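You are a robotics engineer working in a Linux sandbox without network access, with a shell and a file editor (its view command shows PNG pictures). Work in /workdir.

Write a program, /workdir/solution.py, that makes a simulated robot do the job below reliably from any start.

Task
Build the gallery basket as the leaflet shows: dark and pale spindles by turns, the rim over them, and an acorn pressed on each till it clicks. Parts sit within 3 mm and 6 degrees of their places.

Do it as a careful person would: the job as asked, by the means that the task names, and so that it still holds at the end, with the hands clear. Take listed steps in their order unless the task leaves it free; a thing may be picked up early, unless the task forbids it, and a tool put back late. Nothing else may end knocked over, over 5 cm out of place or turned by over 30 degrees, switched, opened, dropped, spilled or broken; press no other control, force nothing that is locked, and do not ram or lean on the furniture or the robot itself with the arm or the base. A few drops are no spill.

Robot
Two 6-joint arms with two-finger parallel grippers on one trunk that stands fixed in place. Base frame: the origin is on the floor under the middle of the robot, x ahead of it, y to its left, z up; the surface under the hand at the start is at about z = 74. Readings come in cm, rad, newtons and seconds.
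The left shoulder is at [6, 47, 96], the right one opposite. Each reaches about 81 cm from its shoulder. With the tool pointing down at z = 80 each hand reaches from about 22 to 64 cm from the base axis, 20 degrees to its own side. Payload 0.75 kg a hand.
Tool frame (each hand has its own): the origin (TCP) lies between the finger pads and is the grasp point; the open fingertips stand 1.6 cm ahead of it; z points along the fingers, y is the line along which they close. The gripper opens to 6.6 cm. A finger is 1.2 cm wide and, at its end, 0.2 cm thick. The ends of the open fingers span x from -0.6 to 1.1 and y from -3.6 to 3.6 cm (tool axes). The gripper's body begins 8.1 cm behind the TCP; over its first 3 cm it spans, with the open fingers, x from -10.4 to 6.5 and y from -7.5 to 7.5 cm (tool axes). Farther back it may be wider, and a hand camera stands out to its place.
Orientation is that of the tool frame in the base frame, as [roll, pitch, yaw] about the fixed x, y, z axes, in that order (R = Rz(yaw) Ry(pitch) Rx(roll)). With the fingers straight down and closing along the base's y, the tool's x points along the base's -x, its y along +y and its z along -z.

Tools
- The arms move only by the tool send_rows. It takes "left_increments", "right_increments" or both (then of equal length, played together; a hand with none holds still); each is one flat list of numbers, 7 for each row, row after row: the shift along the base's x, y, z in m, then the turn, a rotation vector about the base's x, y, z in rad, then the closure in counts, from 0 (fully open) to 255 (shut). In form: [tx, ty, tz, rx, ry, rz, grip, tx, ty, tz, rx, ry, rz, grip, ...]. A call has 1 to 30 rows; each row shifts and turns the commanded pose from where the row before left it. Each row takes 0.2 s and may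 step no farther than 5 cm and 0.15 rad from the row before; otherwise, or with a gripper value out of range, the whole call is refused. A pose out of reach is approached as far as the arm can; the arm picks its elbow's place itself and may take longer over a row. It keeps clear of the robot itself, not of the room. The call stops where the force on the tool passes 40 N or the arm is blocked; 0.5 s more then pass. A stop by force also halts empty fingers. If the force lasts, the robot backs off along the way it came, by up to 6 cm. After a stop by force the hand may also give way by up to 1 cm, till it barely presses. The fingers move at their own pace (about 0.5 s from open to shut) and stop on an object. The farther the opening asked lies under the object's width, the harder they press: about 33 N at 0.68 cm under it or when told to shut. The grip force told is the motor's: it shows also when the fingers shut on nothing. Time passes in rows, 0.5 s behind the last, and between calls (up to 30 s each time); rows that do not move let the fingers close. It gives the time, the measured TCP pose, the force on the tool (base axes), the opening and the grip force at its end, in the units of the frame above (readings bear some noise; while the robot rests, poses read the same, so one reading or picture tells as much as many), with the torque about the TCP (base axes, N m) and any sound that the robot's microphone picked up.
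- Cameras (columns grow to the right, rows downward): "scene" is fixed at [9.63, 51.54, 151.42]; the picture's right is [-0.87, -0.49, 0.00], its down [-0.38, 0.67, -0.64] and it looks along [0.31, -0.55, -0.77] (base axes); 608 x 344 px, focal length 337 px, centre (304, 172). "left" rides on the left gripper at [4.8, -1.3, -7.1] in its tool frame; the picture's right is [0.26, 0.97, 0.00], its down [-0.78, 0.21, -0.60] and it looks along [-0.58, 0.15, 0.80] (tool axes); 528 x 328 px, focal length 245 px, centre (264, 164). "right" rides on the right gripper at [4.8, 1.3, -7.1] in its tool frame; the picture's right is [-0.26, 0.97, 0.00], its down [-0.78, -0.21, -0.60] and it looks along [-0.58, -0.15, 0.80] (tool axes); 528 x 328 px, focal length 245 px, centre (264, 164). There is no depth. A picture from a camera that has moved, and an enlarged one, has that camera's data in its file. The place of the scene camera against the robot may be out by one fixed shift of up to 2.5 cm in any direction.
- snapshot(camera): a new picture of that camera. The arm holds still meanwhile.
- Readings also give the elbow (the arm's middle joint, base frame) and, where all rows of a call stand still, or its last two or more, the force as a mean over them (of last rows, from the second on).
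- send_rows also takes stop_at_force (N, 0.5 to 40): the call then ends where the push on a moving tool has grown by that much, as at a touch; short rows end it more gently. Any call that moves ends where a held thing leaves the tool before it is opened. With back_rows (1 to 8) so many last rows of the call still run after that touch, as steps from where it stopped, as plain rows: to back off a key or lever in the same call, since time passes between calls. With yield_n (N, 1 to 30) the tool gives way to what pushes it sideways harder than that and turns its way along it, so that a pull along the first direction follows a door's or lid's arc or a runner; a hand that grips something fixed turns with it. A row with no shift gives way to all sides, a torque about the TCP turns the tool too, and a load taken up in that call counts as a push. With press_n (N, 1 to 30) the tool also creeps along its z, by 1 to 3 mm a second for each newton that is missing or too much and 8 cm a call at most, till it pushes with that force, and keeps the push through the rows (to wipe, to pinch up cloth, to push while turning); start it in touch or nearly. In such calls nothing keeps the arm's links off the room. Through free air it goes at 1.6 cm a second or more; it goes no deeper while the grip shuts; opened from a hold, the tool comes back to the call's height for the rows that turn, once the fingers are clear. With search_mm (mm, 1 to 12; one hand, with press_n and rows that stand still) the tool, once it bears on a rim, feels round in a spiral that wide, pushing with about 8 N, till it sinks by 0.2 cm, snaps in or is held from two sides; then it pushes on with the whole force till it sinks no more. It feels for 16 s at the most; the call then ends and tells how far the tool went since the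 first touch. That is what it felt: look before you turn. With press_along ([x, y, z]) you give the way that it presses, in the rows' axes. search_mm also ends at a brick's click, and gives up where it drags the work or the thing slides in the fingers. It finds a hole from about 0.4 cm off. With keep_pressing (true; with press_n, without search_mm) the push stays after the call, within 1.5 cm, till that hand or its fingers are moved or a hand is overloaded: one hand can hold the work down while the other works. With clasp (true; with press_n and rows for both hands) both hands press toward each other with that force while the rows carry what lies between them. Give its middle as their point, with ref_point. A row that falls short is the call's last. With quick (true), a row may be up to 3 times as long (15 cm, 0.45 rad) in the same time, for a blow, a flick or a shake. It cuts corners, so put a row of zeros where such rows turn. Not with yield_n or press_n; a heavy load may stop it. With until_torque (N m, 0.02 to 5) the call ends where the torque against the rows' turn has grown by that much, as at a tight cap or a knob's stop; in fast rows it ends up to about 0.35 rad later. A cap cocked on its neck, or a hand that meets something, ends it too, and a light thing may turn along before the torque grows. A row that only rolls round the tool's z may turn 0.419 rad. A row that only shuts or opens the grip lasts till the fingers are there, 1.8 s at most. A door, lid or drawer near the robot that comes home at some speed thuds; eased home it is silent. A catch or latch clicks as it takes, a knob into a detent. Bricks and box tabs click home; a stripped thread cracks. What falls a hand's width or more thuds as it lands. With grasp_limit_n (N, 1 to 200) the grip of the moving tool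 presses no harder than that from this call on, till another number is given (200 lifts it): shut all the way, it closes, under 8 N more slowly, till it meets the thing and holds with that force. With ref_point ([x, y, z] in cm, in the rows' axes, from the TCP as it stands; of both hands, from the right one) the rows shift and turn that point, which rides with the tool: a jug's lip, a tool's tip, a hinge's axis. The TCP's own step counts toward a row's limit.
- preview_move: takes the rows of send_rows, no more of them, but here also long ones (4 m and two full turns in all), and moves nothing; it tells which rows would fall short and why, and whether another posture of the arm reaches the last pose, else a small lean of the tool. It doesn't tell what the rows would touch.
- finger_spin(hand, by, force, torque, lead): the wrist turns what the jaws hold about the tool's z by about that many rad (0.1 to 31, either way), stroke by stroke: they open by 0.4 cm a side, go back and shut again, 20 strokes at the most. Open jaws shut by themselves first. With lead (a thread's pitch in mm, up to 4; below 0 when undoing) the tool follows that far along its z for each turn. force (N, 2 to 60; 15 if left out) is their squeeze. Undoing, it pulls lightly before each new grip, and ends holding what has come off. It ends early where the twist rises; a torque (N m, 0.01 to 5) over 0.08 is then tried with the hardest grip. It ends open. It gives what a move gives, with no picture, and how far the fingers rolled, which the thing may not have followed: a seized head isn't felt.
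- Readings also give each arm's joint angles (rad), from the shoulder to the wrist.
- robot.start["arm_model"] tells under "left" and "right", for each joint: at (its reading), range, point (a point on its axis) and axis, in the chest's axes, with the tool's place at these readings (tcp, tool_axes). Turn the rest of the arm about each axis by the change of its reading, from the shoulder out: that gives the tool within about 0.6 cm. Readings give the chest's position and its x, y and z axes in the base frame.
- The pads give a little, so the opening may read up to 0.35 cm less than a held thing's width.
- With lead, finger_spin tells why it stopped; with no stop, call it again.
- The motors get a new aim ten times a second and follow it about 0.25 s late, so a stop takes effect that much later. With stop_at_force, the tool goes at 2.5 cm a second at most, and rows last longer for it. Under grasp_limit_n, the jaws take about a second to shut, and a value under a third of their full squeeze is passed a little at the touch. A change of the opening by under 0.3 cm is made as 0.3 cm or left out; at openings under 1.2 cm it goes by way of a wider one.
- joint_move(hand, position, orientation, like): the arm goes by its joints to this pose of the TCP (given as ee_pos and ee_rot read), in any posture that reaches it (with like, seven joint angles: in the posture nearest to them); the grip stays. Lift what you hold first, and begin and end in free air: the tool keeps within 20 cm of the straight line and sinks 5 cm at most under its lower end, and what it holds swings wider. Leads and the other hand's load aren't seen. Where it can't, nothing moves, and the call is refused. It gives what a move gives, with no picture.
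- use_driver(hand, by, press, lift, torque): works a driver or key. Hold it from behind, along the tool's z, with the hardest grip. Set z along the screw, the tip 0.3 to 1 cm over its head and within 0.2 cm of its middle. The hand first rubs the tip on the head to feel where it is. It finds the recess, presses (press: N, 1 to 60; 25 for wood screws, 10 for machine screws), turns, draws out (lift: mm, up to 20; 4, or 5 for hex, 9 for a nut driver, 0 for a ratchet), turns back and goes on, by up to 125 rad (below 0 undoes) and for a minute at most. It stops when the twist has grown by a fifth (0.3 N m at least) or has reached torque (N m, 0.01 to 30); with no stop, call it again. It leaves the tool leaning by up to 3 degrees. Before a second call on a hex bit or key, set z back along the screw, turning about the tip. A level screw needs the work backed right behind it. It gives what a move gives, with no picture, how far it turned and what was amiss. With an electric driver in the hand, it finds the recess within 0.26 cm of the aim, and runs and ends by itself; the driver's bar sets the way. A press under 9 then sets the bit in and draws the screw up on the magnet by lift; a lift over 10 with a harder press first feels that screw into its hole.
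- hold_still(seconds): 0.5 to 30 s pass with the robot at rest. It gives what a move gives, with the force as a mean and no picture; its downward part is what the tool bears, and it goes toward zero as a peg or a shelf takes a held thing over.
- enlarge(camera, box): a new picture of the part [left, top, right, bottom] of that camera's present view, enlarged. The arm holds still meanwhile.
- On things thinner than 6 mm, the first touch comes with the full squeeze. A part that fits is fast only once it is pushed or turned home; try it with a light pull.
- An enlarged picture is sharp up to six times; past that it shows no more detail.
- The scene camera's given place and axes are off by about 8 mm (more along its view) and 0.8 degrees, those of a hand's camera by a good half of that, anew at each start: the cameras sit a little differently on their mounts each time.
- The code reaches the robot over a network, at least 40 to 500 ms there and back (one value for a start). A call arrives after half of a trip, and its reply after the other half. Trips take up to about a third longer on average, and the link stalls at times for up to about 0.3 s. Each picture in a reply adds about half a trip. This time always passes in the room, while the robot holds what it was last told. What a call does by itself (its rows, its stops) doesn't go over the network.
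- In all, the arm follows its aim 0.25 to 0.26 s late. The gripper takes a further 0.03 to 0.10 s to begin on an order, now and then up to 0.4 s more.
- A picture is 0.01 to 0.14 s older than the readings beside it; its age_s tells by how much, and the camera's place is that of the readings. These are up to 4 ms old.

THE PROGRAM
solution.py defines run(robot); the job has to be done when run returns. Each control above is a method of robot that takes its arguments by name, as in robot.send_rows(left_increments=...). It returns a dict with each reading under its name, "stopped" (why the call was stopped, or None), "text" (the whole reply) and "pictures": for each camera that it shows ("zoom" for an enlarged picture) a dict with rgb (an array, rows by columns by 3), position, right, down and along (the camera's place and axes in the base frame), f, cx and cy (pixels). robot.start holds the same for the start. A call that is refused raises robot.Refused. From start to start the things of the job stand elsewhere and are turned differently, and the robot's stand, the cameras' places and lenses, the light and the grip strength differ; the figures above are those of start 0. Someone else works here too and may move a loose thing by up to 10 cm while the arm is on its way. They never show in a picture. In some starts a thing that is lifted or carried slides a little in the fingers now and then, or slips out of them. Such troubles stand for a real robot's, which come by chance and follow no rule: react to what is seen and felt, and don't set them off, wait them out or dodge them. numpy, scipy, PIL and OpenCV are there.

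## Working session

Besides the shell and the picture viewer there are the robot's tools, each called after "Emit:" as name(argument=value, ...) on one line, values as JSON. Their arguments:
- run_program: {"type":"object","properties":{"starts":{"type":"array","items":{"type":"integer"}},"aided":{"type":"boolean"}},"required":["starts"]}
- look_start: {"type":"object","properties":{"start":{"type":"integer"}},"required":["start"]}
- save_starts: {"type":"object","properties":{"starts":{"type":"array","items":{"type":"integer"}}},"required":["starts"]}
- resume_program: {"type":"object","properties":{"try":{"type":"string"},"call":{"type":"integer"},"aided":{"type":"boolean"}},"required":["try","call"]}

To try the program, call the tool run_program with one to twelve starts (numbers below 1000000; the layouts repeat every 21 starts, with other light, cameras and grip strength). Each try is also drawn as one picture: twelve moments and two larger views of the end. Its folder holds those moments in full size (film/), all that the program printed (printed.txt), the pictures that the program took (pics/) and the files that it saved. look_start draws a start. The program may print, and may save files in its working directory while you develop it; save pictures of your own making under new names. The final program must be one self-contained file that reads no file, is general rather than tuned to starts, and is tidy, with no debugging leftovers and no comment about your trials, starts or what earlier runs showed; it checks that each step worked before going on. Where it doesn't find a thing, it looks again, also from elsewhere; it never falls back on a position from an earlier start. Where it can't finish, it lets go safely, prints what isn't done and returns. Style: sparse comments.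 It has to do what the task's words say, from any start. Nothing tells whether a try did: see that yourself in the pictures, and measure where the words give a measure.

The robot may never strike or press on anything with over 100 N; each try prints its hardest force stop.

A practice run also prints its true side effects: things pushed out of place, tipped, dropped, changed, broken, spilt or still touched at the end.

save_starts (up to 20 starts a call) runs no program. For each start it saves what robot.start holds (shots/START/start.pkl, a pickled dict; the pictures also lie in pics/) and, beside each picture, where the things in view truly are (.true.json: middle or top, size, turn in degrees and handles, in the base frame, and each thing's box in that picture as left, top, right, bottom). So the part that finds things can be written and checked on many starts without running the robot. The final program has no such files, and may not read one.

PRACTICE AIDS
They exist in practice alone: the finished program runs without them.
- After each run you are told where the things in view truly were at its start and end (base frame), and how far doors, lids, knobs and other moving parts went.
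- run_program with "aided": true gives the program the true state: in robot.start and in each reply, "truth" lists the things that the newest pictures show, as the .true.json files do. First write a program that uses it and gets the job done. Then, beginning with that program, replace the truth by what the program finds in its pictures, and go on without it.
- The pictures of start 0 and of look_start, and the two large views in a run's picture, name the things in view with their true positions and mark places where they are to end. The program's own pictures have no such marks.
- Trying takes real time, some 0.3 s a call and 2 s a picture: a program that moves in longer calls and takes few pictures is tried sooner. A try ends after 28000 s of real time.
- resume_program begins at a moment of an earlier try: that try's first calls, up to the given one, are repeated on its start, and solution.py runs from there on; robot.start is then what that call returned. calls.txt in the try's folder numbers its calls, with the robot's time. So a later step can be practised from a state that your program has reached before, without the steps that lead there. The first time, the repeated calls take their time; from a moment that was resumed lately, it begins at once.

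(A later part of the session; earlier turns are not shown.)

View /workdir/tmp/a.png

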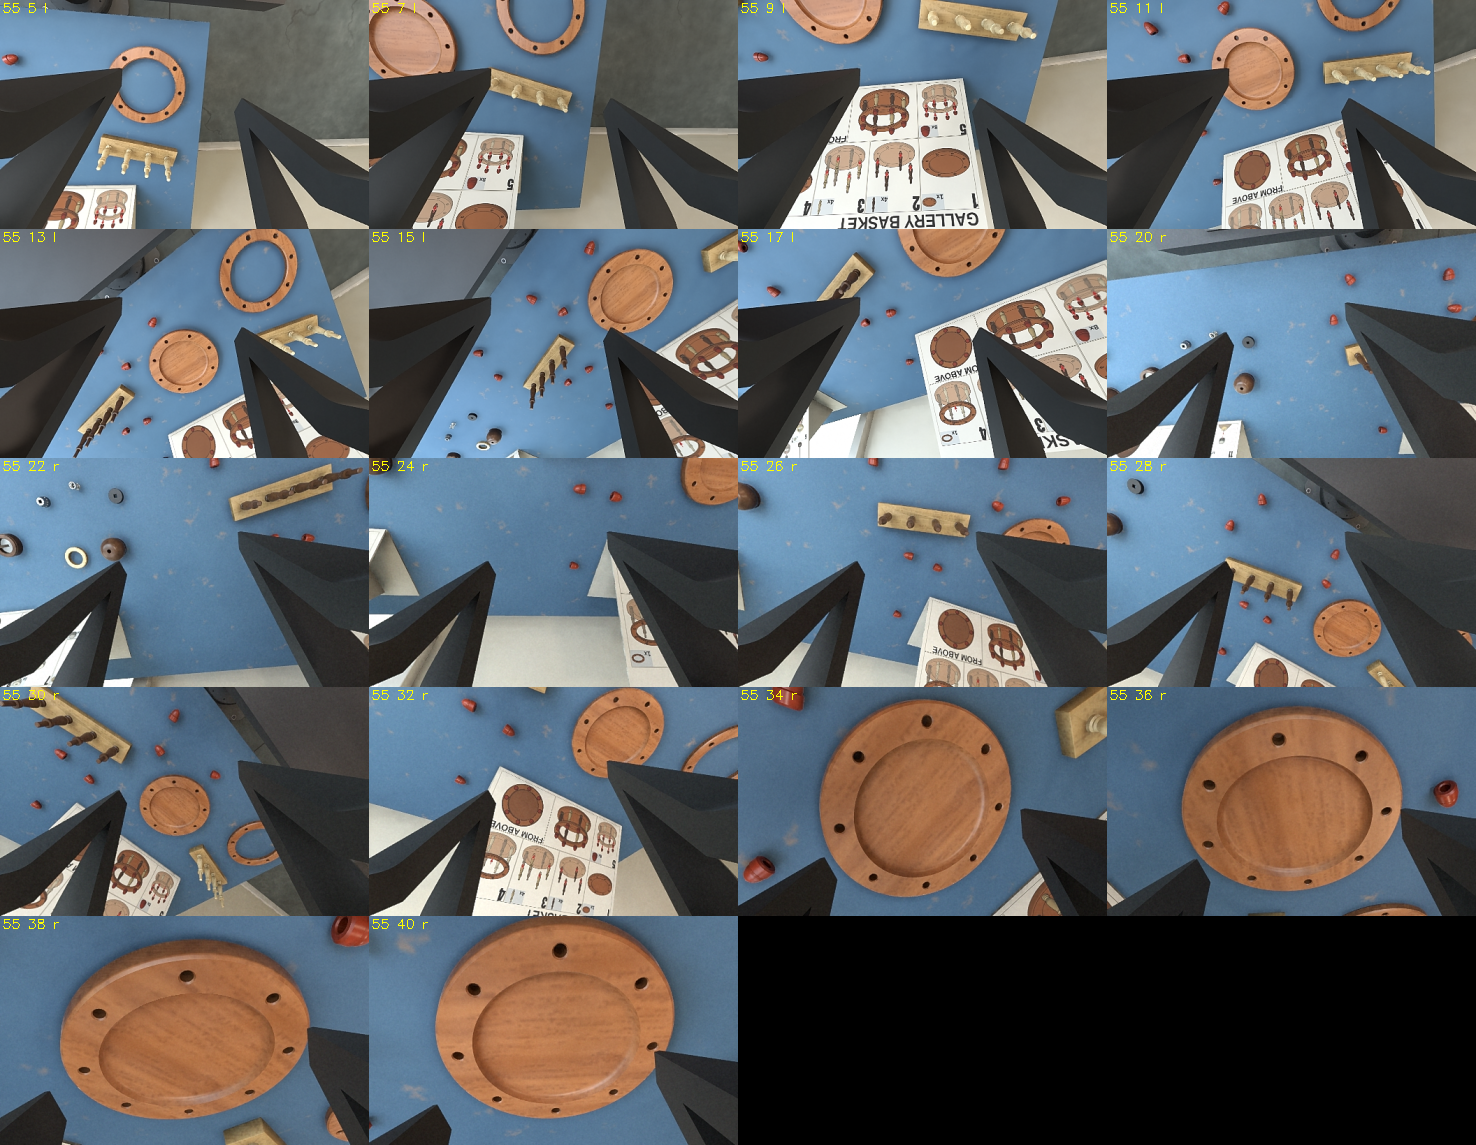

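```bash
cd /workdir; grep -n "SETBACK\|STOP" runs/030_start66/log.txt | cut -c1-200 | head -30; echo; grep "SETBACK\|STOP" runs/030_start72/log.txt | cut -c1-200| head -30; cat runs/030_start55/printed.txt | head; ls runs | tr '\n' ' '; ls shots | tr '\n' ' '; du -sh runs; df -h . | tail -1
```

```text
28:[95] SETBACK the right arm did not get through: out of reach
50:[131] SETBACK the acorn part is not where it was
309:[465] SETBACK the right arm did not get through: out of reach
415:[597] SETBACK the dish is not where it was
486:[705] STOP stopped in row 1 (right hand): the force on the tool passed its limit at 41 N (the readings are from after the stop); the commanded pose is now the measured one
487:[705] SETBACK the right arm did not get through: stopped in row 1 (right hand): the force on the tool passed its limit at 41 N (the readings are from after the stop); the commanded pose is now the
536:[774] STOP stopped in row 3 (right hand): the force on the tool passed its limit at 45 N (the readings are from after the stop); the commanded pose is now the measured one
537:[774] SETBACK the right arm did not get through: stopped in row 3 (right hand): the force on the tool passed its limit at 45 N (the readings are from after the stop); the commanded pose is now the
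539:[776] STOP stopped in row 4 (right hand): the force on the tool passed its limit at 41 N (the readings are from after the stop); the commanded pose is now the measured one
540:[776] SETBACK the right arm did not get through: stopped in row 4 (right hand): the force on the tool passed its limit at 41 N (the readings are from after the stop); the commanded pose is now the
542:[778] STOP stopped in row 4 (right hand): the force on the tool passed its limit at 47 N (the readings are from after the stop); the commanded pose is now the measured one
543:[778] SETBACK the right arm did not get through: stopped in row 4 (right hand): the force on the tool passed its limit at 47 N (the readings are from after the stop); the commanded pose is now the
545:[780] STOP stopped in row 4 (right hand): the force on the tool passed its limit at 40 N (the readings are from after the stop); the commanded pose is now the measured one
546:[780] SETBACK the right arm did not get through: stopped in row 4 (right hand): the force on the tool passed its limit at 40 N (the readings are from after the stop); the commanded pose is now the
548:[782] STOP stopped in row 4 (right hand): the force on the tool passed its limit at 43 N (the readings are from after the stop); the commanded pose is now the measured one
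549:[782] SETBACK the right arm did not get through: stopped in row 4 (right hand): the force on the tool passed its limit at 43 N (the readings are from after the stop); the commanded pose is now the
551:[785] STOP stopped in row 10 (right hand): the force on the tool passed its limit at 42 N (the readings are from after the stop); the commanded pose is now the measured one
552:[785] SETBACK the right arm did not get through: stopped in row 10 (right hand): the force on the tool passed its limit at 42 N (the readings are from after the stop); the commanded pose is now th
554:[788] STOP stopped in row 9 (right hand): the force on the tool passed its limit at 42 N (the readings are from after the stop); the commanded pose is now the measured one
555:[788] SETBACK the right arm did not get through: stopped in row 9 (right hand): the force on the tool passed its limit at 42 N (the readings are from after the stop); the commanded pose is now the
557:[790] STOP stopped in row 3 (right hand): the force on the tool passed its limit at 40 N (the readings are from after the stop); the commanded pose is now the measured one
558:[790] SETBACK the right arm did not get through: stopped in row 3 (right hand): the force on the tool passed its limit at 40 N (the readings are from after the stop); the commanded pose is now the
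560:[793] STOP stopped in row 3 (right hand): the force on the tool passed its limit at 48 N (the readings are from after the stop); the commanded pose is now the measured one
561:[793] SETBACK the right arm did not get through: stopped in row 3 (right hand): the force on the tool passed its limit at 48 N (the readings are from after the stop); the commanded pose is now the
563:[795] STOP stopped in row 4 (right hand): the force on the tool passed its limit at 40 N (the readings are from after the stop); the commanded pose is now the measured one
564:[795] SETBACK the right arm did not get through: stopped in row 4 (right hand): the force on the tool passed its limit at 40 N (the readings are from after the stop); the commanded pose is now the
566:[798] STOP stopped in row 1 (right hand): the force on the tool passed its limit at 40 N (the readings are from after the stop); the commanded pose is now the measured one
567:[798] SETBACK the right arm did not get through: stopped in row 1 (right hand): the force on the tool passed its limit at 40 N (the readings are from after the stop); the commanded pose is now the
569:[800] STOP stopped in row 4 (right hand): the force on the tool passed its limit at 40 N (the readings are from after the stop); the commanded pose is now the measured one
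570:[800] SETBACK the right arm did not get through: stopped in row 4 (right hand): the force on the tool passed its limit at 40 N (the readings are from after the stop); the commanded pose is now the

[67] SETBACK the acorn part is not where it was
[126] SETBACK the acorn part cannot be taken where it lies
[635] STOP stopped in row 4 (right hand): the held thing left the tool; the commanded pose is now the measured one
[635] SETBACK the right arm did not get through: stopped in row 4 (right hand): the held thing left the tool; the commanded pose is now the measured one
[934] SETBACK an acorn did not click
[944] STOP stopped in row 3 (right hand): the held thing left the tool; the commanded pose is now the measured one
[944] SETBACK the right arm did not get through: stopped in row 3 (right hand): the held thing left the tool; the commanded pose is now the measured one
[959] SETBACK an acorn did not click
[1081] SETBACK an acorn did not click
[1093] STOP stopped in row 3 (right hand): the held thing left the tool; the commanded pose is now the measured one
[1093] SETBACK the right arm did not get through: stopped in row 3 (right hand): the held thing left the tool; the commanded pose is now the measured one
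[1213] SETBACK the acorn part cannot be taken where it lies
[1215] SETBACK the acorn part cannot be taken where it lies
[1216] SETBACK the right arm did not get through: out of reach
[1218] SETBACK the acorn part cannot be taken where it lies
[1221] SETBACK the acorn part cannot be taken where it lies
[1224] SETBACK the acorn part cannot be taken where it lies
[1227] SETBACK the acorn part cannot be taken where it lies
[1230] SETBACK the acorn part cannot be taken where it lies
[1233] SETBACK the acorn part cannot be taken where it lies
[1236] SETBACK the acorn part cannot be taken where it lies
[1239] SETBACK the acorn part cannot be taken where it lies
[1242] SETBACK the acorn part cannot be taken where it lies
[1245] SETBACK the acorn part cannot be taken where it lies
[1248] SETBACK the acorn part cannot be taken where it lies
[1251] SETBACK the acorn part cannot be taken where it lies
[1254] SETBACK the acorn part cannot be taken where it lies
[1257] SETBACK the acorn part cannot be taken where it lies
[1260] SETBACK the acorn part cannot be taken where it lies
[1263] SETBACK the acorn part cannot be taken where it lies
Not done: 4 pale part(s) not in place
Not done: 1 rim part(s) not in place
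Not done: 8 acorn part(s) not in place
seated [4, 0, 0, 0] unclicked 0 setbacks 26
002_start1 003_start5 004_start5 005_start5 006_start5 007_start26 007_start5 008_start5 009_start5 010_start0 010_start1 010_start2 011_start0 011_start1 011_start10 011_start2 011_start3 011_start4 011_start6 011_start7 011_start8 011_start9 012_start2 012_start7 013_start7 014_start7 015_start7 016_start7 017_start10 017_start4 017_start7 018_start10 018_start4 018_start7 019_start10 020_start10 021_start10 022_start10 023_start10 023_start2 023_start4 023_start7 024_start4 025_start4 026_start10 026_start2 026_start4 026_start7 027_start10 028_start10 029_start42 029_start43 029_start44 029_start45 029_start46 029_start47 029_start48 029_start49 029_start50 029_start51 029_start52 029_start53 030_start54 030_start55 030_start56 030_start57 030_start58 030_start59 030_start60 030_start61 030_start62 030_start66 030_start67 030_start72 0 1 10 11 12 13 14 15 16 17 18 19 2 3 4 5 6 7 8 9 4.7G	runs
/dev/vda        252G  6.2G   76G   8% /
```

```bash
cd /workdir; grep -v settle runs/030_start66/log.txt | grep -v "   lower" | awk -F'[][]' '$2>=575 && $2<=780' | cut -c1-200; python3 exp/show.py 4 0.7 030s66:all:585:790
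```

```text
[576]   examine [0.99 0.17 0.15 0.16 0.17 0.18 0.17 0.17 0.18 0.16 0.15 0.17 0.14 0.23 0.24 0.22 0.21 0.21 0.21 0.2  0.18 0.21 0.23 0.25 0.23]
[576]   refit acorn [ 0.   -0.   -0.01 -0.   -0.   -0.  ] share 0.99 n 110
[576] plan acorn [ 40.08 -27.77  74.58] [-0.    0.01  1.  ] cost 0.25 ('right', array([-0.08, -0.06, -0.99]), array([34.25, -8.67, 83.28]))
[579]   refit acorn [-0.06 -0.04 -0.02  0.01 -0.   -0.  ] share 0.85 n 110
[582]   refit acorn [ 0.   -0.03 -0.04  0.01 -0.02 -0.  ] share 0.94 n 121
[589]   at grip [-0.01  0.   -0.01 -0.    0.01 -0.  ]
[590]   gripped 1.68 [-0.02  0.01 -0.02 -0.01  0.01 -0.  ]
[591] checkpoint 591 t=801
[595]   basket [-0.   -0.1  -0.02 -0.   -0.01 -0.01] share 0.66 n 93 doubt 0.068
[597]   basket [-0.47 -0.92 -0.12  0.   -0.   -0.04] share 0.13 n 22 doubt 0.131
[597] SETBACK the dish is not where it was
[597] checkpoint 597 t=807
[615] found dish [ 49.28 -13.84   0.04   0.     0.01   0.33]
[615] checkpoint 615 t=829
[624] checkpoint 624 t=846
[627]   examine [0.92 0.18 0.16 0.19 0.14 0.18 0.21 0.24 0.23 0.17 0.15 0.2  0.21 0.24 0.26 0.17 0.26 0.19 0.19 0.19 0.17 0.16 0.23 0.24 0.27]
[627]   refit acorn [-0. -0.  0. -0.  0.  0.] share 0.89 n 117
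[627] plan acorn [40.09 25.9  73.99] [0. 0. 1.] cost inf None
[627] plan acorn [40.09 25.9  73.99] [0. 0. 1.] cost inf None
[627] plan acorn [40.09 25.9  73.99] [0. 0. 1.] cost 0.02 ('left', array([-0., -0., -1.]), array([40., 26., 74.]))
[630]   refit acorn [ 0.01 -0.01 -0.01 -0.   -0.01  0.  ] share 0.95 n 122
[633]   refit acorn [-0.    0.05 -0.01  0.01  0.    0.  ] share 0.98 n 130
[636]   at grip [-0.11 -0.02 -0.   -0.   -0.   -0.01]
[637]   gripped 1.68 [ 0.06 -0.03 -0.06 -0.   -0.   -0.01]
[646] checkpoint 646 t=878
[650]   examine [0.94 0.18 0.2  0.17 0.14 0.19 0.17 0.21 0.22 0.2  0.16 0.16 0.21 0.27 0.23 0.24 0.24 0.2  0.21 0.2  0.22 0.2  0.22 0.23 0.25]
[650]   refit acorn [-0.   -0.   -0.01 -0.    0.01 -0.  ] share 0.95 n 121
[650] plan acorn [ 37.92 -27.85  74.53] [0.02 0.   1.  ] cost inf None
[650] plan acorn [ 37.92 -27.85  74.53] [0.02 0.   1.  ] cost inf None
[650] plan acorn [ 37.92 -27.85  74.53] [0.02 0.   1.  ] cost 0.02 ('right', array([-0.02, -0.  , -1.  ]), array([ 38., -28.,  74.]))
[653]   refit acorn [-0.   -0.08 -0.04  0.01 -0.02 -0.  ] share 0.90 n 116
[656]   refit acorn [-0.   -0.02 -0.04  0.   -0.01  0.  ] share 0.93 n 118
[660]   at grip [-0.13  0.02  0.07  0.    0.    0.  ]
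[661]   gripped 1.65 [-0.02  0.09  0.03  0.01 -0.    0.  ]
[672] checkpoint 672 t=914
[676]   examine [0.94 0.18 0.16 0.2  0.12 0.18 0.21 0.24 0.22 0.19 0.15 0.18 0.23 0.23 0.24 0.23 0.24 0.18 0.15 0.22 0.2  0.17 0.21 0.23 0.27]
[676]   refit acorn [-0.  0.  0.  0.  0.  0.] share 0.94 n 123
[676] plan acorn [40.05 25.87 74.01] [ 0.01 -0.    1.  ] cost inf None
[676] plan acorn [40.05 25.87 74.01] [ 0.01 -0.    1.  ] cost inf None
[676] plan acorn [40.05 25.87 74.01] [ 0.01 -0.    1.  ] cost 0.02 ('left', array([-0.01,  0.  , -1.  ]), array([40., 26., 74.]))
[679]   refit acorn [ 0.    0.02 -0.02 -0.01 -0.02  0.  ] share 0.94 n 119
[681]   refit acorn [ 0.    0.06 -0.01  0.    0.    0.  ] share 0.95 n 128
[685]   at grip [-0.09  0.01  0.07  0.01  0.01 -0.  ]
[686]   gripped 1.74 [-0.03 -0.05  0.05  0.    0.   -0.  ]
[696] checkpoint 696 t=950
[700]   examine [0.18 0.41 0.27 0.99 0.99 0.99 0.09 0.39 0.39 0.29 0.29 0.22 0.33 0.25 0.1  0.93 0.93 0.93 0.13 0.39 0.39 0.27 0.25 0.3  0.3 ]
[700]   refit acorn [-0. -0. -0. -0. -0. -0.] share 0.99 n 122
[700] plan acorn [ 46.38 -25.08  75.09] [-0.15  0.99 -0.  ] cost 0.92 ('right', array([ 0.09, -0.64, -0.76]), array([ 46., -28.,  74.]))
[703]   refit acorn [ 0.02  0.08 -0.   -0.   -0.    0.  ] share 0.99 n 134
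[705] STOP stopped in row 1 (right hand): the force on the tool passed its limit at 41 N (the readings are from after the stop); the commanded pose is now the measured one
[705] SETBACK the right arm did not get through: stopped in row 1 (right hand): the force on the tool passed its limit at 41 N (the readings are from after the stop); the commanded pose is now the mea
[706] checkpoint 706 t=968
[709]   examine [0.26 0.98 0.72 0.38 0.39 0.28 0.29 0.28 0.29 0.42 0.32 0.98 0.98 0.67 0.21 0.36 0.39 0.34 0.29 0.29 0.33 0.34 0.35 0.7  0.65]
[709]   refit acorn [ 0.   -0.   -0.01 -0.   -0.   -0.  ] share 0.98 n 121
[709] plan acorn [ 44.95 -35.66  75.23] [ 0.95 -0.32  0.01] cost 0.82 ('right', array([-0.6 ,  0.2 , -0.77]), array([ 46., -36.,  74.]))
[712]   refit acorn [ 0.07 -0.07 -0.01  0.    0.01 -0.  ] share 0.98 n 134
[714]   refit acorn [ 0.01 -0.   -0.01  0.    0.    0.  ] share 0.98 n 131
[717]   at grip [-0.11  0.01 -0.07 -0.    0.01 -0.01]
[718]   gripped 1.68 [-0.2   0.02 -0.16  0.    0.01  0.  ]
[729] checkpoint 729 t=1000
[734]   examine [0.95 0.21 0.18 0.15 0.2  0.2  0.21 0.21 0.22 0.19 0.18 0.18 0.2  0.23 0.28 0.23 0.2  0.14 0.19 0.2  0.19 0.23 0.22 0.27 0.27]
[734]   refit acorn [-0.    0.01 -0.    0.01  0.01 -0.  ] share 0.95 n 124
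[734] plan acorn [ 46.22 -35.83  74.4 ] [ 0.02 -0.02  1.  ] cost inf None
[734] plan acorn [ 46.22 -35.83  74.4 ] [ 0.02 -0.02  1.  ] cost inf None
[734] plan acorn [ 46.22 -35.83  74.4 ] [ 0.02 -0.02  1.  ] cost 0.03 ('right', array([-0.02,  0.02, -1.  ]), array([ 46., -36.,  74.]))
[737]   refit acorn [-0.01 -0.05 -0.02 -0.01 -0.03 -0.  ] share 0.92 n 122
[739]   refit acorn [ 0.01 -0.01 -0.01 -0.01 -0.01 -0.  ] share 0.93 n 118
[742]   at grip [-0.06 -0.09 -0.07 -0.    0.01 -0.01]
[743]   gripped 1.77 [ 0.06 -0.08 -0.1  -0.   -0.   -0.  ]
[754] checkpoint 754 t=1038
[759]   examine [0.32 0.28 0.28 0.32 0.36 0.13 0.96 0.95 0.95 0.11 0.4  0.35 0.26 0.34 0.33 0.35 0.39 0.12 0.78 0.79 0.77 0.08 0.39 0.22 0.34]
[759]   refit acorn [-0.    0.    0.01 -0.    0.   -0.  ] share 0.95 n 115
[759] plan acorn [ 37.94 -19.74  75.02] [-1.   -0.07  0.02] cost 1.42 ('right', array([ 0.71, -0.07, -0.7 ]), array([ 36., -20.,  74.]))
[762]   refit acorn [-0.1  -0.01 -0.03  0.   -0.01  0.01] share 0.95 n 126
[765]   refit acorn [ 0.05 -0.01  0.    0.   -0.   -0.  ] share 0.87 n 114
[769]   at grip [-0.02  0.04 -0.03  0.    0.    0.  ]
[770]   gripped 1.68 [ 0.11  0.03 -0.02  0.    0.    0.  ]
[774] STOP stopped in row 3 (right hand): the force on the tool passed its limit at 45 N (the readings are from after the stop); the commanded pose is now the measured one
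[774] SETBACK the right arm did not get through: stopped in row 3 (right hand): the force on the tool passed its limit at 45 N (the readings are from after the stop); the commanded pose is now the mea
[775] checkpoint 775 t=1069
[776] STOP stopped in row 4 (right hand): the force on the tool passed its limit at 41 N (the readings are from after the stop); the commanded pose is now the measured one
[776] SETBACK the right arm did not get through: stopped in row 4 (right hand): the force on the tool passed its limit at 41 N (the readings are from after the stop); the commanded pose is now the mea
[777] checkpoint 777 t=1073
[778] STOP stopped in row 4 (right hand): the force on the tool passed its limit at 47 N (the readings are from after the stop); the commanded pose is now the measured one
[778] SETBACK the right arm did not get through: stopped in row 4 (right hand): the force on the tool passed its limit at 47 N (the readings are from after the stop); the commanded pose is now the mea
[779] checkpoint 779 t=1076
[780] STOP stopped in row 4 (right hand): the force on the tool passed its limit at 40 N (the readings are from after the stop); the commanded pose is now the measured one
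[780] SETBACK the right arm did not get through: stopped in row 4 (right hand): the force on the tool passed its limit at 40 N (the readings are from after the stop); the commanded pose is now the mea
```

View /workdir/tmp/a.png

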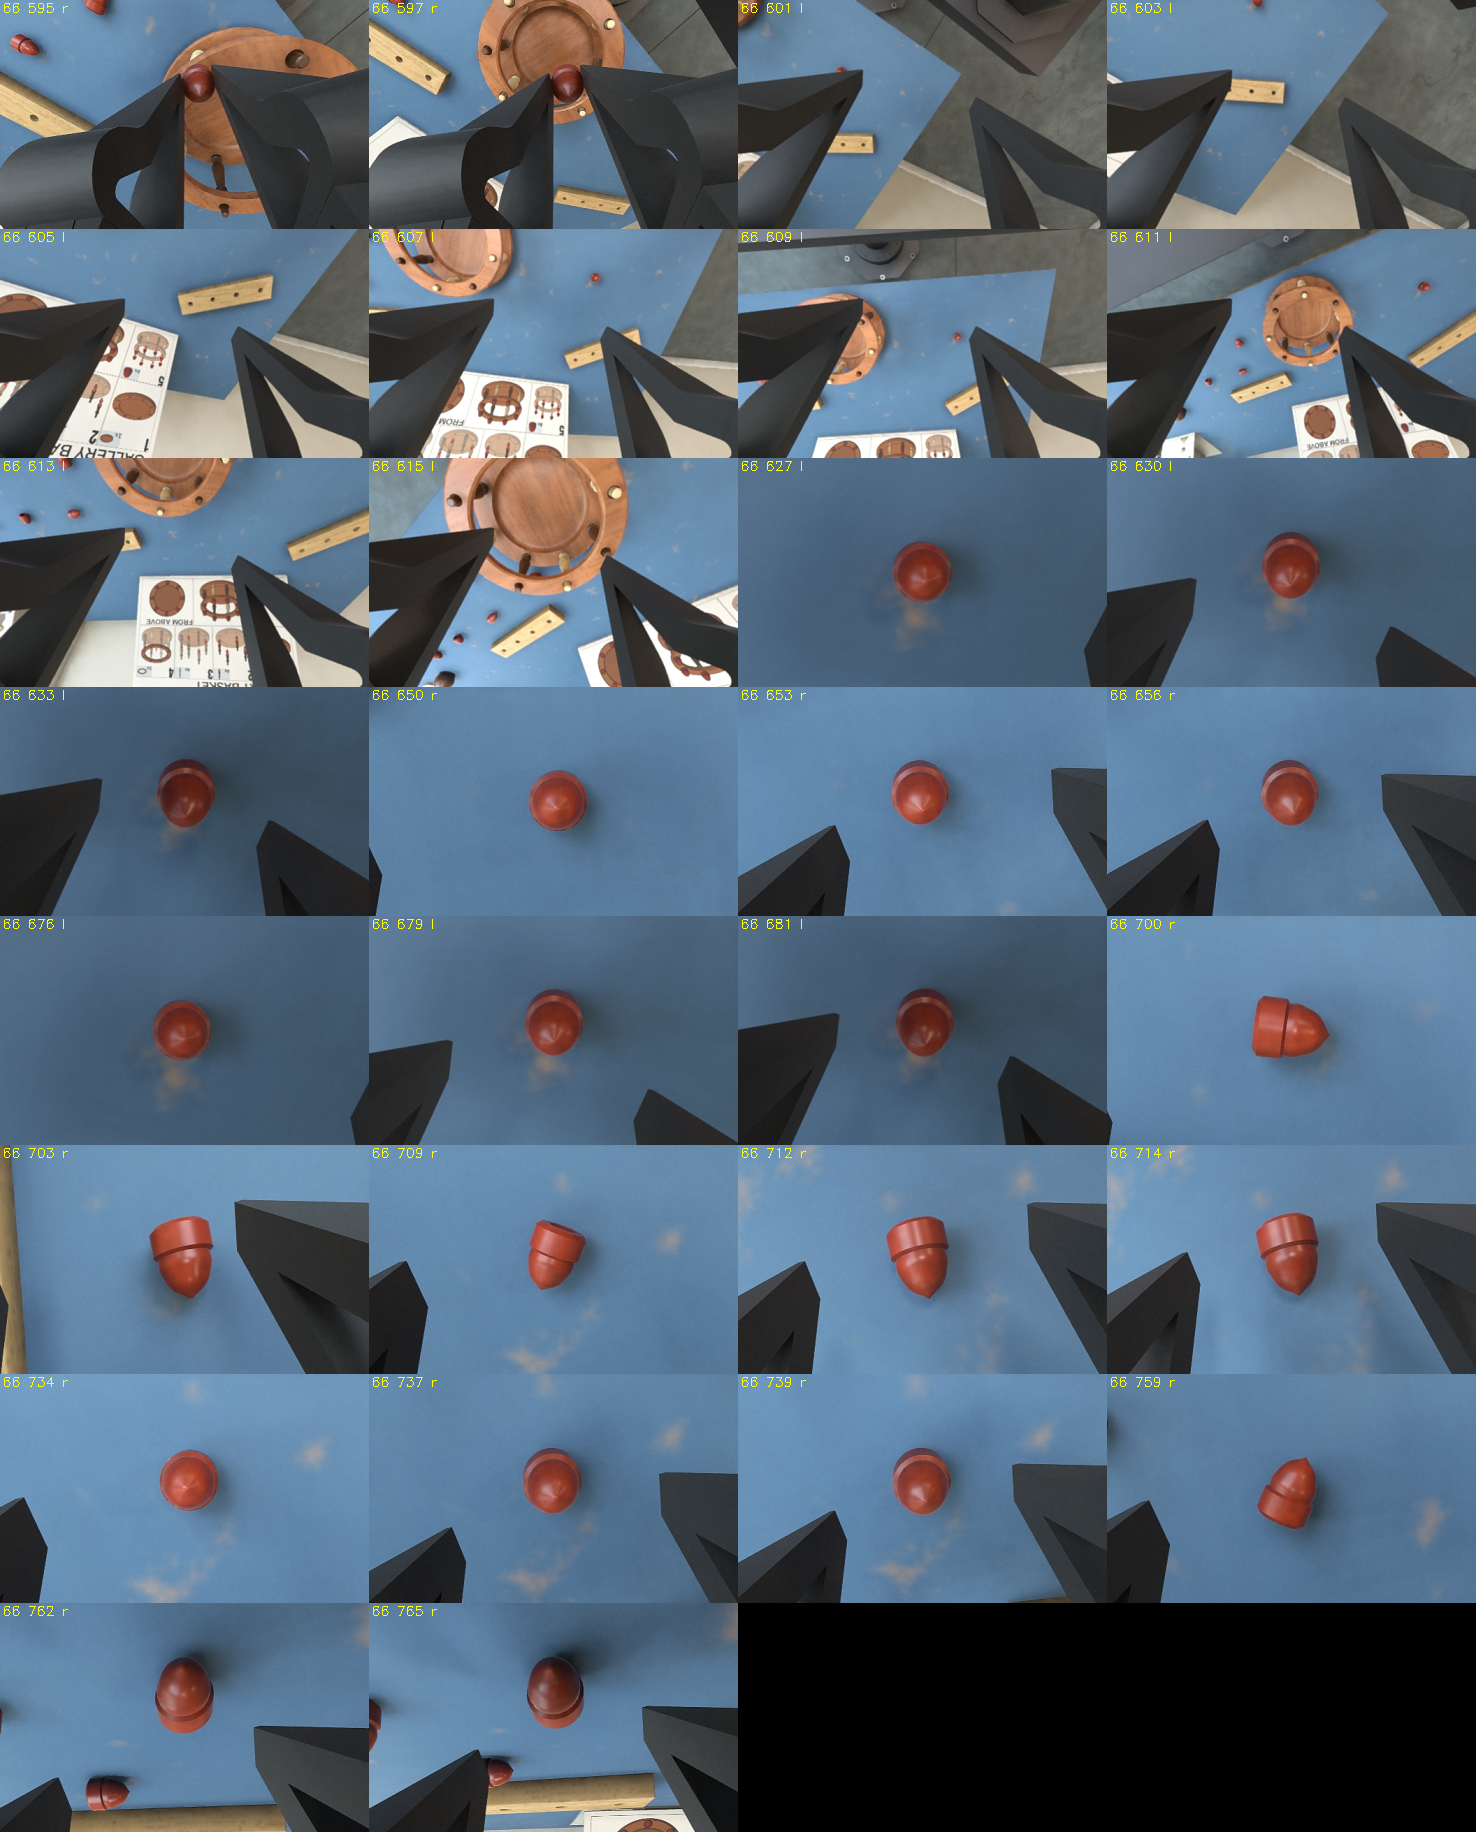

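```bash
cd /workdir; cat exp/ac.sh; grep -v settle runs/030_start72/log.txt | grep -v "   lower\|examine\|refit\|at grip\|checkpoint" | awk -F'[][]' '$2>=600 && $2<=1222' | cut -c1-170
```

```text
#!/bin/sh
# acorn stage of a log, compact
grep -v -e settle -e '   lower' -e refit -e examine -e 'at grip' -e checkpoint -e basket -e hover -e "stops so far" -e "SOUND stopped" -e "out of reach, appr" runs/$1/log.txt | awk '/check rim/{f=1} f' | sed -e 's/array//g' -e 's/  */ /g' | cut -c1-150
[602]   gripped 1.78 [ 0.09  0.11  0.04 -0.    0.   -0.  ]
[607]   basket [-0.01 -0.   -0.05 -0.    0.    0.01] share 0.65 n 93 doubt 0.059
[608]   in hand [-0.07 -0.   -0.02  0.01  0.    0.  ] shares [0.74 0.78] 82
[610]   hover [ 0.02 -0.06  0.3 ]
[612]   entered 0
[613]   push 8 [ 0.01  0.03 -0.09] [ 1.77  2.15 13.51] 1.78
[614]   push 12 [-0.06 -0.1  -0.57] [ 2.74  4.95 13.62] 1.77
[616]   in hand [-0.21 -0.02 -0.37 -0.02 -0.04 -0.  ] shares [0.74 0.75 0.74 0.73 0.75 0.37 0.37 0.18 0.33] 84
[616]   unclicked at [-0.12 -0.24 -0.05] [ 0.01 -0.03  1.  ]
[620]   check acorn [-0.04 -0.05 -0.01  0.   -0.   -0.  ] share 0.81 n 104
[624]   basket [-0.01 -0.04 -0.07  0.    0.   -0.  ] share 0.68 n 178 doubt 0.030
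[632]   on top right [-0.  0. -1.] -0.049978180178482046
[633] SOUND heard snap
[633]   push 10 [-0.1  -0.2  -0.38] [ 1.55  2.84 15.5 ] 1.25
[635] STOP stopped in row 4 (right hand): the held thing left the tool; the commanded pose is now the measured one
[635] SETBACK the right arm did not get through: stopped in row 4 (right hand): the held thing left the tool; the commanded pose is now the measured one
[641] plan acorn [ 43.78 -35.97  74.12] [ 0.02 -0.02  1.  ] cost 0.25 ('right', array([-0.11, -0.02, -0.99]), array([40.91, -8.59, 83.23]))
[652]   gripped 1.66 [-0.01  0.08 -0.06 -0.    0.01  0.  ]
[657]   basket [ 0.04 -0.04 -0.08 -0.    0.    0.  ] share 0.53 n 137 doubt 0.019
[658]   in hand [-0.05  0.01  0.08 -0.01 -0.   -0.  ] shares [0.75 0.74 0.74 0.78] 73
[660]   hover [-0.04 -0.06  0.26]
[662]   entered 0
[663] SOUND heard snap
[663]   push 8 [ 0.   -0.05 -0.25] [ 4.54  5.85 14.07] 1.66
[672] plan acorn [ 45.73 -46.17  75.73] [-0.97 -0.02 -0.23] cost inf None
[672] plan acorn [ 45.73 -46.17  75.73] [-0.97 -0.02 -0.23] cost 0.36 ('right', array([ 0.22,  0.17, -0.96]), array([ 44.81, -42.15,  74.94]))
[684]   gripped 1.66 [ 0.06  0.05  0.07 -0.01 -0.   -0.  ]
[695] plan acorn [ 45.28 -19.39  75.15] [ 0.78 -0.57 -0.25] cost inf None
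[695] plan acorn [ 45.28 -19.39  75.15] [ 0.78 -0.57 -0.25] cost 0.15 ('right', array([-0.19,  0.16, -0.97]), array([ 45.02, -19.32,  74.94]))
[706]   gripped 1.66 [ 0.07  0.1  -0.07 -0.    0.   -0.  ]
[716] plan acorn [ 38.85 -26.77  74.74] [ 0.86  0.5  -0.01] cost 1.33 ('right', array([-0.56, -0.33, -0.76]), array([ 40., -24.,  74.]))
[727]   gripped 1.66 [-0.03  0.   -0.04 -0.01  0.01 -0.  ]
[741] plan acorn [ 39.93 -24.02  74.1 ] [ 0.02 -0.01  1.  ] cost 0.24 ('right', array([ 0.07,  0.05, -1.  ]), array([33.21, -0.89, 83.25]))
[753]   gripped 1.78 [-0.06 -0.03 -0.12  0.    0.    0.  ]
[758]   basket [ 0.01  0.05 -0.04  0.    0.   -0.01] share 0.54 n 175 doubt 0.020
[759]   in hand [-0.06  0.01  0.11 -0.    0.02 -0.  ] shares [0.7  0.7  0.7  0.71 0.7  0.56 0.64 0.32 0.41] 70
[764]   hover [ 0.01 -0.05  0.42]
[767]   entered 0
[769] SOUND heard snap
[769]   push 8 [-0.17 -0.36 -0.3 ] [ 3.37  6.95 14.19] 1.78
[778] plan acorn [ 55.49 -31.02  74.8 ] [ 0.61 -0.79  0.02] cost 1.61 ('right', array([-0.27,  0.58, -0.77]), array([ 56., -32.,  74.]))
[787]   gripped 1.66 [-0.01 -0.08 -0.06 -0.    0.   -0.  ]
[801] plan acorn [ 55.99 -32.07  73.97] [ 0.01 -0.01  1.  ] cost 0.24 ('right', array([ 0.18,  0.04, -0.98]), array([46.42, -6.32, 83.25]))
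[811]   gripped 1.74 [-0.1  -0.   -0.03  0.   -0.    0.  ]
[816]   basket [-0.01 -0.11 -0.08 -0.    0.01  0.  ] share 0.62 n 111 doubt 0.087
[818]   basket [ 0.01 -0.07 -0.05  0.    0.    0.  ] share 0.60 n 156 doubt 0.031
[820]   in hand [-0.03  0.    0.07  0.01 -0.02 -0.  ] shares [0.7  0.68 0.69 0.68 0.66 0.62 0.65 0.47 0.34] 70
[823]   hover [-0.05 -0.07  0.23]
[825]   entered 0
[826]   push 8 [-0.07 -0.21 -0.23] [ 1.43  1.88 12.86] 1.66
[827]   push 12 [-0.21 -0.3  -0.36] [ 3.91  4.36 15.41] 1.66
[828] SOUND heard snap
[828]   push 16 [-0.23 -0.38 -0.51] [ 8.42  8.45 19.18] 1.66
[837] plan acorn [ 45.15 -19.47  75.17] [ 0.79 -0.56 -0.24] cost inf None
[837] plan acorn [ 45.15 -19.47  75.17] [ 0.79 -0.56 -0.24] cost 0.10 ('right', array([-0.18,  0.16, -0.97]), array([ 39.04, -22.71,  74.94]))
[848]   gripped 1.76 [-0.08  0.05 -0.17  0.    0.   -0.  ]
[858] plan acorn [ 45.85 -28.98  74.87] [ 0.14 -0.99  0.01] cost 0.92 ('right', array([-0.09,  0.63, -0.77]), array([ 44., -32.,  74.]))
[869]   gripped 1.66 [ 0.07  0.09 -0.07  0.   -0.    0.  ]
[884] plan acorn [ 43.91 -31.97  73.98] [ 0.01 -0.02  1.  ] cost 0.28 ('right', array([ 0.17,  0.08, -0.98]), array([35.45,  4.57, 83.26]))
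[895]   gripped 1.76 [ 0.17  0.12  0.04  0.    0.   -0.  ]
[900]   basket [-0.01  0.06 -0.05  0.    0.   -0.01] share 0.60 n 103 doubt 0.073
[902]   basket [ 0.03  0.01 -0.04  0.    0.   -0.  ] share 0.55 n 150 doubt 0.029
[904]   in hand [-0.13 -0.   -0.02  0.01 -0.01 -0.  ] shares [0.79] 81
[906]   hover [0.07 0.02 0.5 ]
[908]   entered 0
[910]   push 8 [-0.14 -0.22 -0.47] [ 4.68  8.47 13.34] 1.76
[911]   push 12 [-0.19 -0.26 -0.48] [ 0.23  2.   16.74] 1.77
[912]   push 16 [-0.25 -0.35 -0.46] [ 0.06  2.39 19.2 ] 1.77
[914]   in hand [-0.28 -0.01 -0.28 -0.03 -0.01  0.  ] shares [0.65 0.65 0.64 0.58 0.65 0.5  0.59 0.4  0.24] 70
[914]   unclicked at [-0.04 -0.01 -0.01] [ 0.02 -0.02  1.  ]
[918]   check acorn [-0.    0.08  0.03 -0.01 -0.01 -0.  ] share 0.65 n 87
[922]   basket [ 0.    0.04 -0.06 -0.    0.    0.  ] share 0.73 n 193 doubt 0.059
[931]   on top right [ 0.15  0.25 -0.96] 0.0199593787031091
[932]   push 10 [-0.5  -0.86 -2.09] [0.99 2.19 7.47] 0.94
[934] SETBACK an acorn did not click
[937]   basket [ 0.07  0.24 -0.02 -0.   -0.   -0.04] share 0.55 n 109 doubt 0.025
[942]   on top right [ 0. -0. -1.] -0.1803105640677501
[943]   push 10 [-0.18 -0.22 -0.31] [ 3.51  5.12 16.15] 1.26
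[944] STOP stopped in row 3 (right hand): the held thing left the tool; the commanded pose is now the measured one
[944] SETBACK the right arm did not get through: stopped in row 3 (right hand): the held thing left the tool; the commanded pose is now the measured one
[949]   basket [ 0.01  0.09 -0.06  0.    0.    0.  ] share 0.76 n 193 doubt 0.048
[956]   on top right [ 0.16  0.25 -0.96] -0.054425755390280994
[957]   push 10 [-0.36 -0.59 -1.13] [ 1.84  5.36 13.43] 0.99
[959] SETBACK an acorn did not click
[965] plan acorn [ 45.03 -42.13  75.17] [ 0.96  0.12 -0.25] cost inf None
[965] plan acorn [ 45.03 -42.13  75.17] [ 0.96  0.12 -0.25] cost 0.04 ('right', array([-0.25, -0.04, -0.97]), array([ 42.89, -32.44,  74.94]))
[974]   gripped 1.66 [-0.02 -0.03  0.   -0.    0.    0.  ]
[985] plan acorn [ 38.93 -22.38  75.19] [ 0.86  0.45 -0.24] cost inf None
[985] plan acorn [ 38.93 -22.38  75.19] [ 0.86  0.45 -0.24] cost 0.05 ('right', array([-0.23, -0.08, -0.97]), array([ 39.01, -24.67,  74.94]))
[996]   gripped 1.66 [-0.01 -0.01  0.01 -0.01  0.01  0.  ]
[1007] plan acorn [ 42.83 -32.49  74.8 ] [ 0.93  0.37 -0.01] cost 1.19 ('right', array([-0.61, -0.24, -0.76]), array([ 44., -34.,  74.]))
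[1019]   gripped 1.66 [-0.03 -0.01  0.01 -0.    0.01 -0.  ]
[1033] plan acorn [ 43.96 -34.02  74.09] [ 0.01 -0.01  1.  ] cost 0.52 ('right', array([ 0.27, -0.1 , -0.96]), array([48.8 , -0.82, 83.24]))
[1045]   gripped 1.78 [ 0.03 -0.04 -0.05 -0.01  0.01 -0.01]
[1050]   basket [ 0.13  0.05 -0.1  -0.    0.   -0.02] share 0.82 n 214 doubt 0.051
[1051]   in hand [-0.07  0.01  0.06 -0.01 -0.02  0.  ] shares [0.8] 82
[1058]   hover [ 0.01 -0.02  0.47]
[1060]   entered 0
[1061]   push 8 [-0.11 -0.09 -0.13] [ 2.53  3.69 12.28] 1.77
[1062]   push 12 [-0.29 -0.29 -0.54] [ 3.51  4.64 14.01] 1.7
[1063]   push 16 [-0.33 -0.37 -0.53] [ 6.05  7.05 19.92] 1.7
[1065]   in hand [-0.65 -0.03 -0.27 -0.01 -0.03  0.  ] shares [0.89] 86
[1065]   unclicked at [-0.01 -0.07  0.09] [ 0. -0.  1.]
[1069]   check acorn [-0.01 -0.02 -0.01  0.01 -0.01 -0.  ] share 0.91 n 121
[1073]   basket [-0.14 -0.08 -0.05 -0.01  0.01 -0.  ] share 0.77 n 216 doubt 0.054
[1078]   on top right [ 0.26  0.28 -0.93] -0.16827109552330627
[1079]   push 10 [-0.76 -0.89 -1.79] [1.96 2.47 9.16] 0.97
[1081] SETBACK an acorn did not click
[1084]   basket [ 0.05  0.01 -0.07 -0.    0.01  0.  ] share 0.77 n 192 doubt 0.063
[1092]   on top right [ 0.26  0.28 -0.93] -0.3187568268695287
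[1093] STOP stopped in row 3 (right hand): the held thing left the tool; the commanded pose is now the measured one
[1093] SETBACK the right arm did not get through: stopped in row 3 (right hand): the held thing left the tool; the commanded pose is now the measured one
[1099] plan acorn [ 39.32 -24.63  75.02] [ 0.81  0.53 -0.24] cost inf None
[1099] plan acorn [ 39.32 -24.63  75.02] [ 0.81  0.53 -0.24] cost 0.09 ('right', array([-0.19, -0.16, -0.97]), array([ 38.98, -26.63,  74.94]))
[1110]   gripped 1.66 [ 0.08  0.21 -0.02 -0.    0.   -0.  ]
[1120] plan acorn [ 39.1  -26.75  74.98] [ 0.76  0.65 -0.02] cost 1.16 ('right', array([-0.56, -0.47, -0.68]), array([ 40., -26.,  74.]))
[1133]   gripped 1.66 [ 0.04  0.02 -0.03 -0.    0.01  0.  ]
[1145] plan acorn [ 40.03 -26.01  74.14] [-0.  0.  1.] cost 0.78 ('right', array([-0.39, -0.  , -0.92]), array([41.54,  7.24, 83.2 ]))
[1158]   gripped 1.66 [ 0.03  0.09  0.05 -0.    0.01  0.  ]
[1163]   basket [ 0.19  0.14 -0.08 -0.    0.    0.01] share 0.84 n 237 doubt 0.053
[1164]   in hand [ 0.04  0.    0.08 -0.    0.01  0.  ] shares [0.9] 89
[1171]   hover [-0.1   0.06  0.53]
[1173]   entered 0
[1175] SOUND heard snap
[1175]   push 8 [-0.12 -0.25 -0.32] [ 3.56  6.1  13.18] 1.66
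[1211] search acorn [[51.2 -4.  74.   0.   0.   1. ]
[1213] plan acorn [50.5  -4.24 75.17] [ 0.52  0.81 -0.27] cost inf None
[1213] plan acorn [50.5  -4.24 75.17] [ 0.52  0.81 -0.27] cost inf None
[1213] plan acorn [50.5  -4.24 75.17] [ 0.52  0.81 -0.27] cost inf None
[1213] SETBACK the acorn part cannot be taken where it lies
[1215] plan acorn [50.53 -4.25 75.08] [ 0.51  0.83 -0.22] cost inf None
[1215] plan acorn [50.53 -4.25 75.08] [ 0.51  0.83 -0.22] cost inf None
[1215] plan acorn [50.53 -4.25 75.08] [ 0.51  0.83 -0.22] cost inf None
[1215] SETBACK the acorn part cannot be taken where it lies
[1216] SOUND right hand out of reach, approached as far as the arm can row 6 (row 6: the arm is stretched; short by 0.5 cm and 0.0 rad)
[1216] SETBACK the right arm did not get through: out of reach
[1218] plan acorn [50.54 -4.22 75.07] [ 0.51  0.83 -0.24] cost inf None
[1218] plan acorn [50.54 -4.22 75.07] [ 0.51  0.83 -0.24] cost inf None
[1218] plan acorn [50.54 -4.22 75.07] [ 0.51  0.83 -0.24] cost inf None
[1218] SETBACK the acorn part cannot be taken where it lies
[1221] plan acorn [50.54 -4.18 75.  ] [ 0.51  0.83 -0.22] cost inf None
[1221] plan acorn [50.54 -4.18 75.  ] [ 0.51  0.83 -0.22] cost inf None
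[1221] plan acorn [50.54 -4.18 75.  ] [ 0.51  0.83 -0.22] cost inf None
[1221] SETBACK the acorn part cannot be taken where it lies
```

```bash
cd /workdir; for d in runs/029_* runs/030_*; do echo "== $d"; grep "SETBACK" $d/log.txt | sed -e 's/SETBACK //' -e 's/; the commanded.*//' -e 's/the right arm did not get through/R/' -e 's/the left arm did not get through/L/' -e 's/stopped in row.*hand)//' | cut -c1-70 | awk '{k=$0; sub(/^\[[0-9]*\]/,"",k); if(k!=p) print; p=k}' | head -7; done; grep -v settle runs/030_start72/log.txt | grep -v "   lower\|examine\|at grip\|checkpoint" | awk -F'[][]' '$2>=60 && $2<=175' | cut -c1-230
```

```text
== runs/029_start42
[492] the part cannot be put in its place as it is held
[496] R: out of reach
== runs/029_start43
[721] R: out of reach
[943] the part cannot be put in its place as it is held
[950] R: : the force on the tool passed its limit at 42 N (the reading
[954] R: : the force on the tool passed its limit at 43 N (the reading
[1003] an acorn did not click
== runs/029_start44
[68] the acorn part is not where it was
[605] the part cannot be put in its place as it is held
== runs/029_start45
[224] the part in the fingers is not to be seen
[504] the part cannot be put in its place as it is held
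[549] R: : the force on the tool passed its limit at 42 N (the reading
[564] R: : the force on the tool passed its limit at 41 N (the reading
[565] the part cannot be put in its place as it is held
[675] R: : the force on the tool passed its limit at 40 N (the reading
[830] an acorn did not click
== runs/029_start46
[576] the part cannot be put in its place as it is held
[773] an acorn did not click
[792] the part cannot be put in its place as it is held
[836] an acorn did not click
[860] the part cannot be put in its place as it is held
[907] an acorn did not click
[913] the part cannot be put in its place as it is held
== runs/029_start47
[92] the acorn part is not where it was
[267] the dark part is not where it was
[513] the acorn part cannot be taken where it lies
== runs/029_start48
[479] the acorn part is not where it was
[610] R: : the force on the tool passed its limit at 42 N (the reading
[611] the part cannot be put in its place as it is held
[616] R: : the force on the tool passed its limit at 40 N (the reading
[632] R: : the force on the tool passed its limit at 42 N (the reading
[644] R: : the force on the tool passed its limit at 40 N (the reading
[650] R: : the force on the tool passed its limit at 43 N (the reading
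== runs/029_start49
[496] the rim part is not where it was
[808] an acorn did not click
[827] the part cannot be put in its place as it is held
[870] an acorn did not click
[890] the part cannot be put in its place as it is held
[1082] an acorn did not click
[1111] the part cannot be put in its place as it is held
== runs/029_start50
[372] the dark part does not go all the way down
[395] R: out of reach
== runs/029_start51
[489] the part cannot be put in its place as it is held
[503] the acorn part cannot be taken where it lies
[518] the part cannot be put in its place as it is held
[645] the acorn part cannot be taken where it lies
[683] R: out of reach
[717] an acorn did not click
[738] the part cannot be put in its place as it is held
== runs/029_start52
[132] the acorn part is not where it was
[647] the part cannot be put in its place as it is held
[651] L: out of reach
[672] the part cannot be put in its place as it is held
[965] an acorn did not click
[1178] R: : the force on the tool passed its limit at 42 N (the readin
[1179] the part cannot be put in its place as it is held
== runs/029_start53
== runs/030_start54
== runs/030_start55
[68] the acorn part is not where it was
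[184] R: out of reach
[290] the pale part is not where it was
[334] the pale part cannot be taken where it lies
== runs/030_start56
== runs/030_start57
[763] R: : the held thing left the tool
== runs/030_start58
[472] L: : the held thing left the tool
[473] the rim part slipped out of the fingers
[875] R: : the held thing left the tool
[1181] L: : the held thing left the tool
== runs/030_start59
[562] the acorn part is not where it was
== runs/030_start60
== runs/030_start61
== runs/030_start62
[733] R: : the held thing left the tool
[786] L: : the held thing left the tool
[869] an acorn is not on its peg
[981] R: : the held thing left the tool
== runs/030_start66
[95] R: out of reach
[131] the acorn part is not where it was
[465] R: out of reach
[597] the dish is not where it was
[705] R: : the force on the tool passed its limit at 41 N (the reading
[774] R: : the force on the tool passed its limit at 45 N (the reading
[776] R: : the force on the tool passed its limit at 41 N (the reading
== runs/030_start67
[788] L: : the held thing left the tool
[995] R: : the held thing left the tool
== runs/030_start72
[67] the acorn part is not where it was
[126] the acorn part cannot be taken where it lies
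[635] R: : the held thing left the tool
[934] an acorn did not click
[944] R: : the held thing left the tool
[959] an acorn did not click
[1093] R: : the held thing left the tool
[61] rack dark [0.89 0.82 0.77 0.81] [ 56.5   -5.    54.52 -19.87]
[61] rack pale [0.69 0.57 0.61 0.7 ] [58.5  29.5  56.87 44.41]
[61] begin dish [45.21 13.89 74.  ] rim [42.7  39.03 74.  ] site [40.5 -1.  74. ] acorns [[68.4, -30.8], [43.2, -2.4], [52.0, -28.0], [37.2, -13.6], [43.6, -17.2], [59.6, -25.6], [34.4, -32.4], [62.8, -3.2]]
[64]   refit acorn [ 0.01  0.01 -0.04 -0.   -0.   -0.  ] share 0.98 n 129
[64] plan acorn [42.95 -1.95 74.89] [ 0.25 -0.97  0.02] cost 0.82 ('right', array([-0.18,  0.68, -0.71]), array([ 40., -26.,  74.]))
[67]   refit acorn [0. 0. 0. 0. 0. 0.] share 0.00 n 0
[67] SETBACK the acorn part is not where it was
[71]   refit acorn [ 0.01  0.   -0.04  0.   -0.   -0.  ] share 0.95 n 127
[71] plan acorn [ 36.63 -14.46  74.91] [ 0.53  0.85 -0.01] cost inf None
[71] plan acorn [ 36.63 -14.46  74.91] [ 0.53  0.85 -0.01] cost 0.01 ('right', array([-0.  , -0.01, -1.  ]), array([ 38.98, -26.63,  74.94]))
[74]   refit acorn [-0.02 -0.01 -0.08 -0.01  0.   -0.  ] share 0.99 n 146
[77]   refit acorn [ 0.    0.02 -0.05  0.   -0.   -0.  ] share 0.97 n 147
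[84]   gripped 1.66 [-0.17 -0.18 -0.07 -0.01  0.01  0.  ]
[95]   refit acorn [ 0.01 -0.   -0.05 -0.   -0.    0.  ] share 0.98 n 121
[95] plan acorn [ 43.65 -16.64  74.89] [ 0.03 -1.    0.01] cost 0.92 ('right', array([-0.02,  0.71, -0.71]), array([ 44., -36.,  74.]))
[100]   refit acorn [-0.04 -0.06 -0.05  0.02  0.    0.  ] share 0.99 n 138
[103]   refit acorn [-0.01  0.03 -0.06  0.01  0.   -0.  ] share 0.99 n 133
[111]   gripped 1.66 [0.01 0.08 0.05 0.   0.   0.  ]
[126]   refit acorn [ 0.01  0.02 -0.03  0.    0.    0.  ] share 0.99 n 134
[126] plan acorn [62.05 -2.38 74.94] [ 0.54 -0.84  0.  ] cost inf None
[126] plan acorn [62.05 -2.38 74.94] [ 0.54 -0.84  0.  ] cost inf None
[126] plan acorn [62.05 -2.38 74.94] [ 0.54 -0.84  0.  ] cost inf None
[126] SETBACK the acorn part cannot be taken where it lies
[127] plan acorn [62.05 -2.38 74.94] [ 0.54 -0.84  0.  ] cost inf None
[130]   refit dish [ 0.   -0.02  0.   -0.   -0.   -0.  ] share 0.90 n 307
[135]   refit dish [-0.02  0.04  0.02 -0.    0.   -0.  ] share 0.92 n 120
[140] tow left floor 1.005976413456682 [ 0.25 -0.3  -0.92] [ 0.19 -0.34 -0.92]
```

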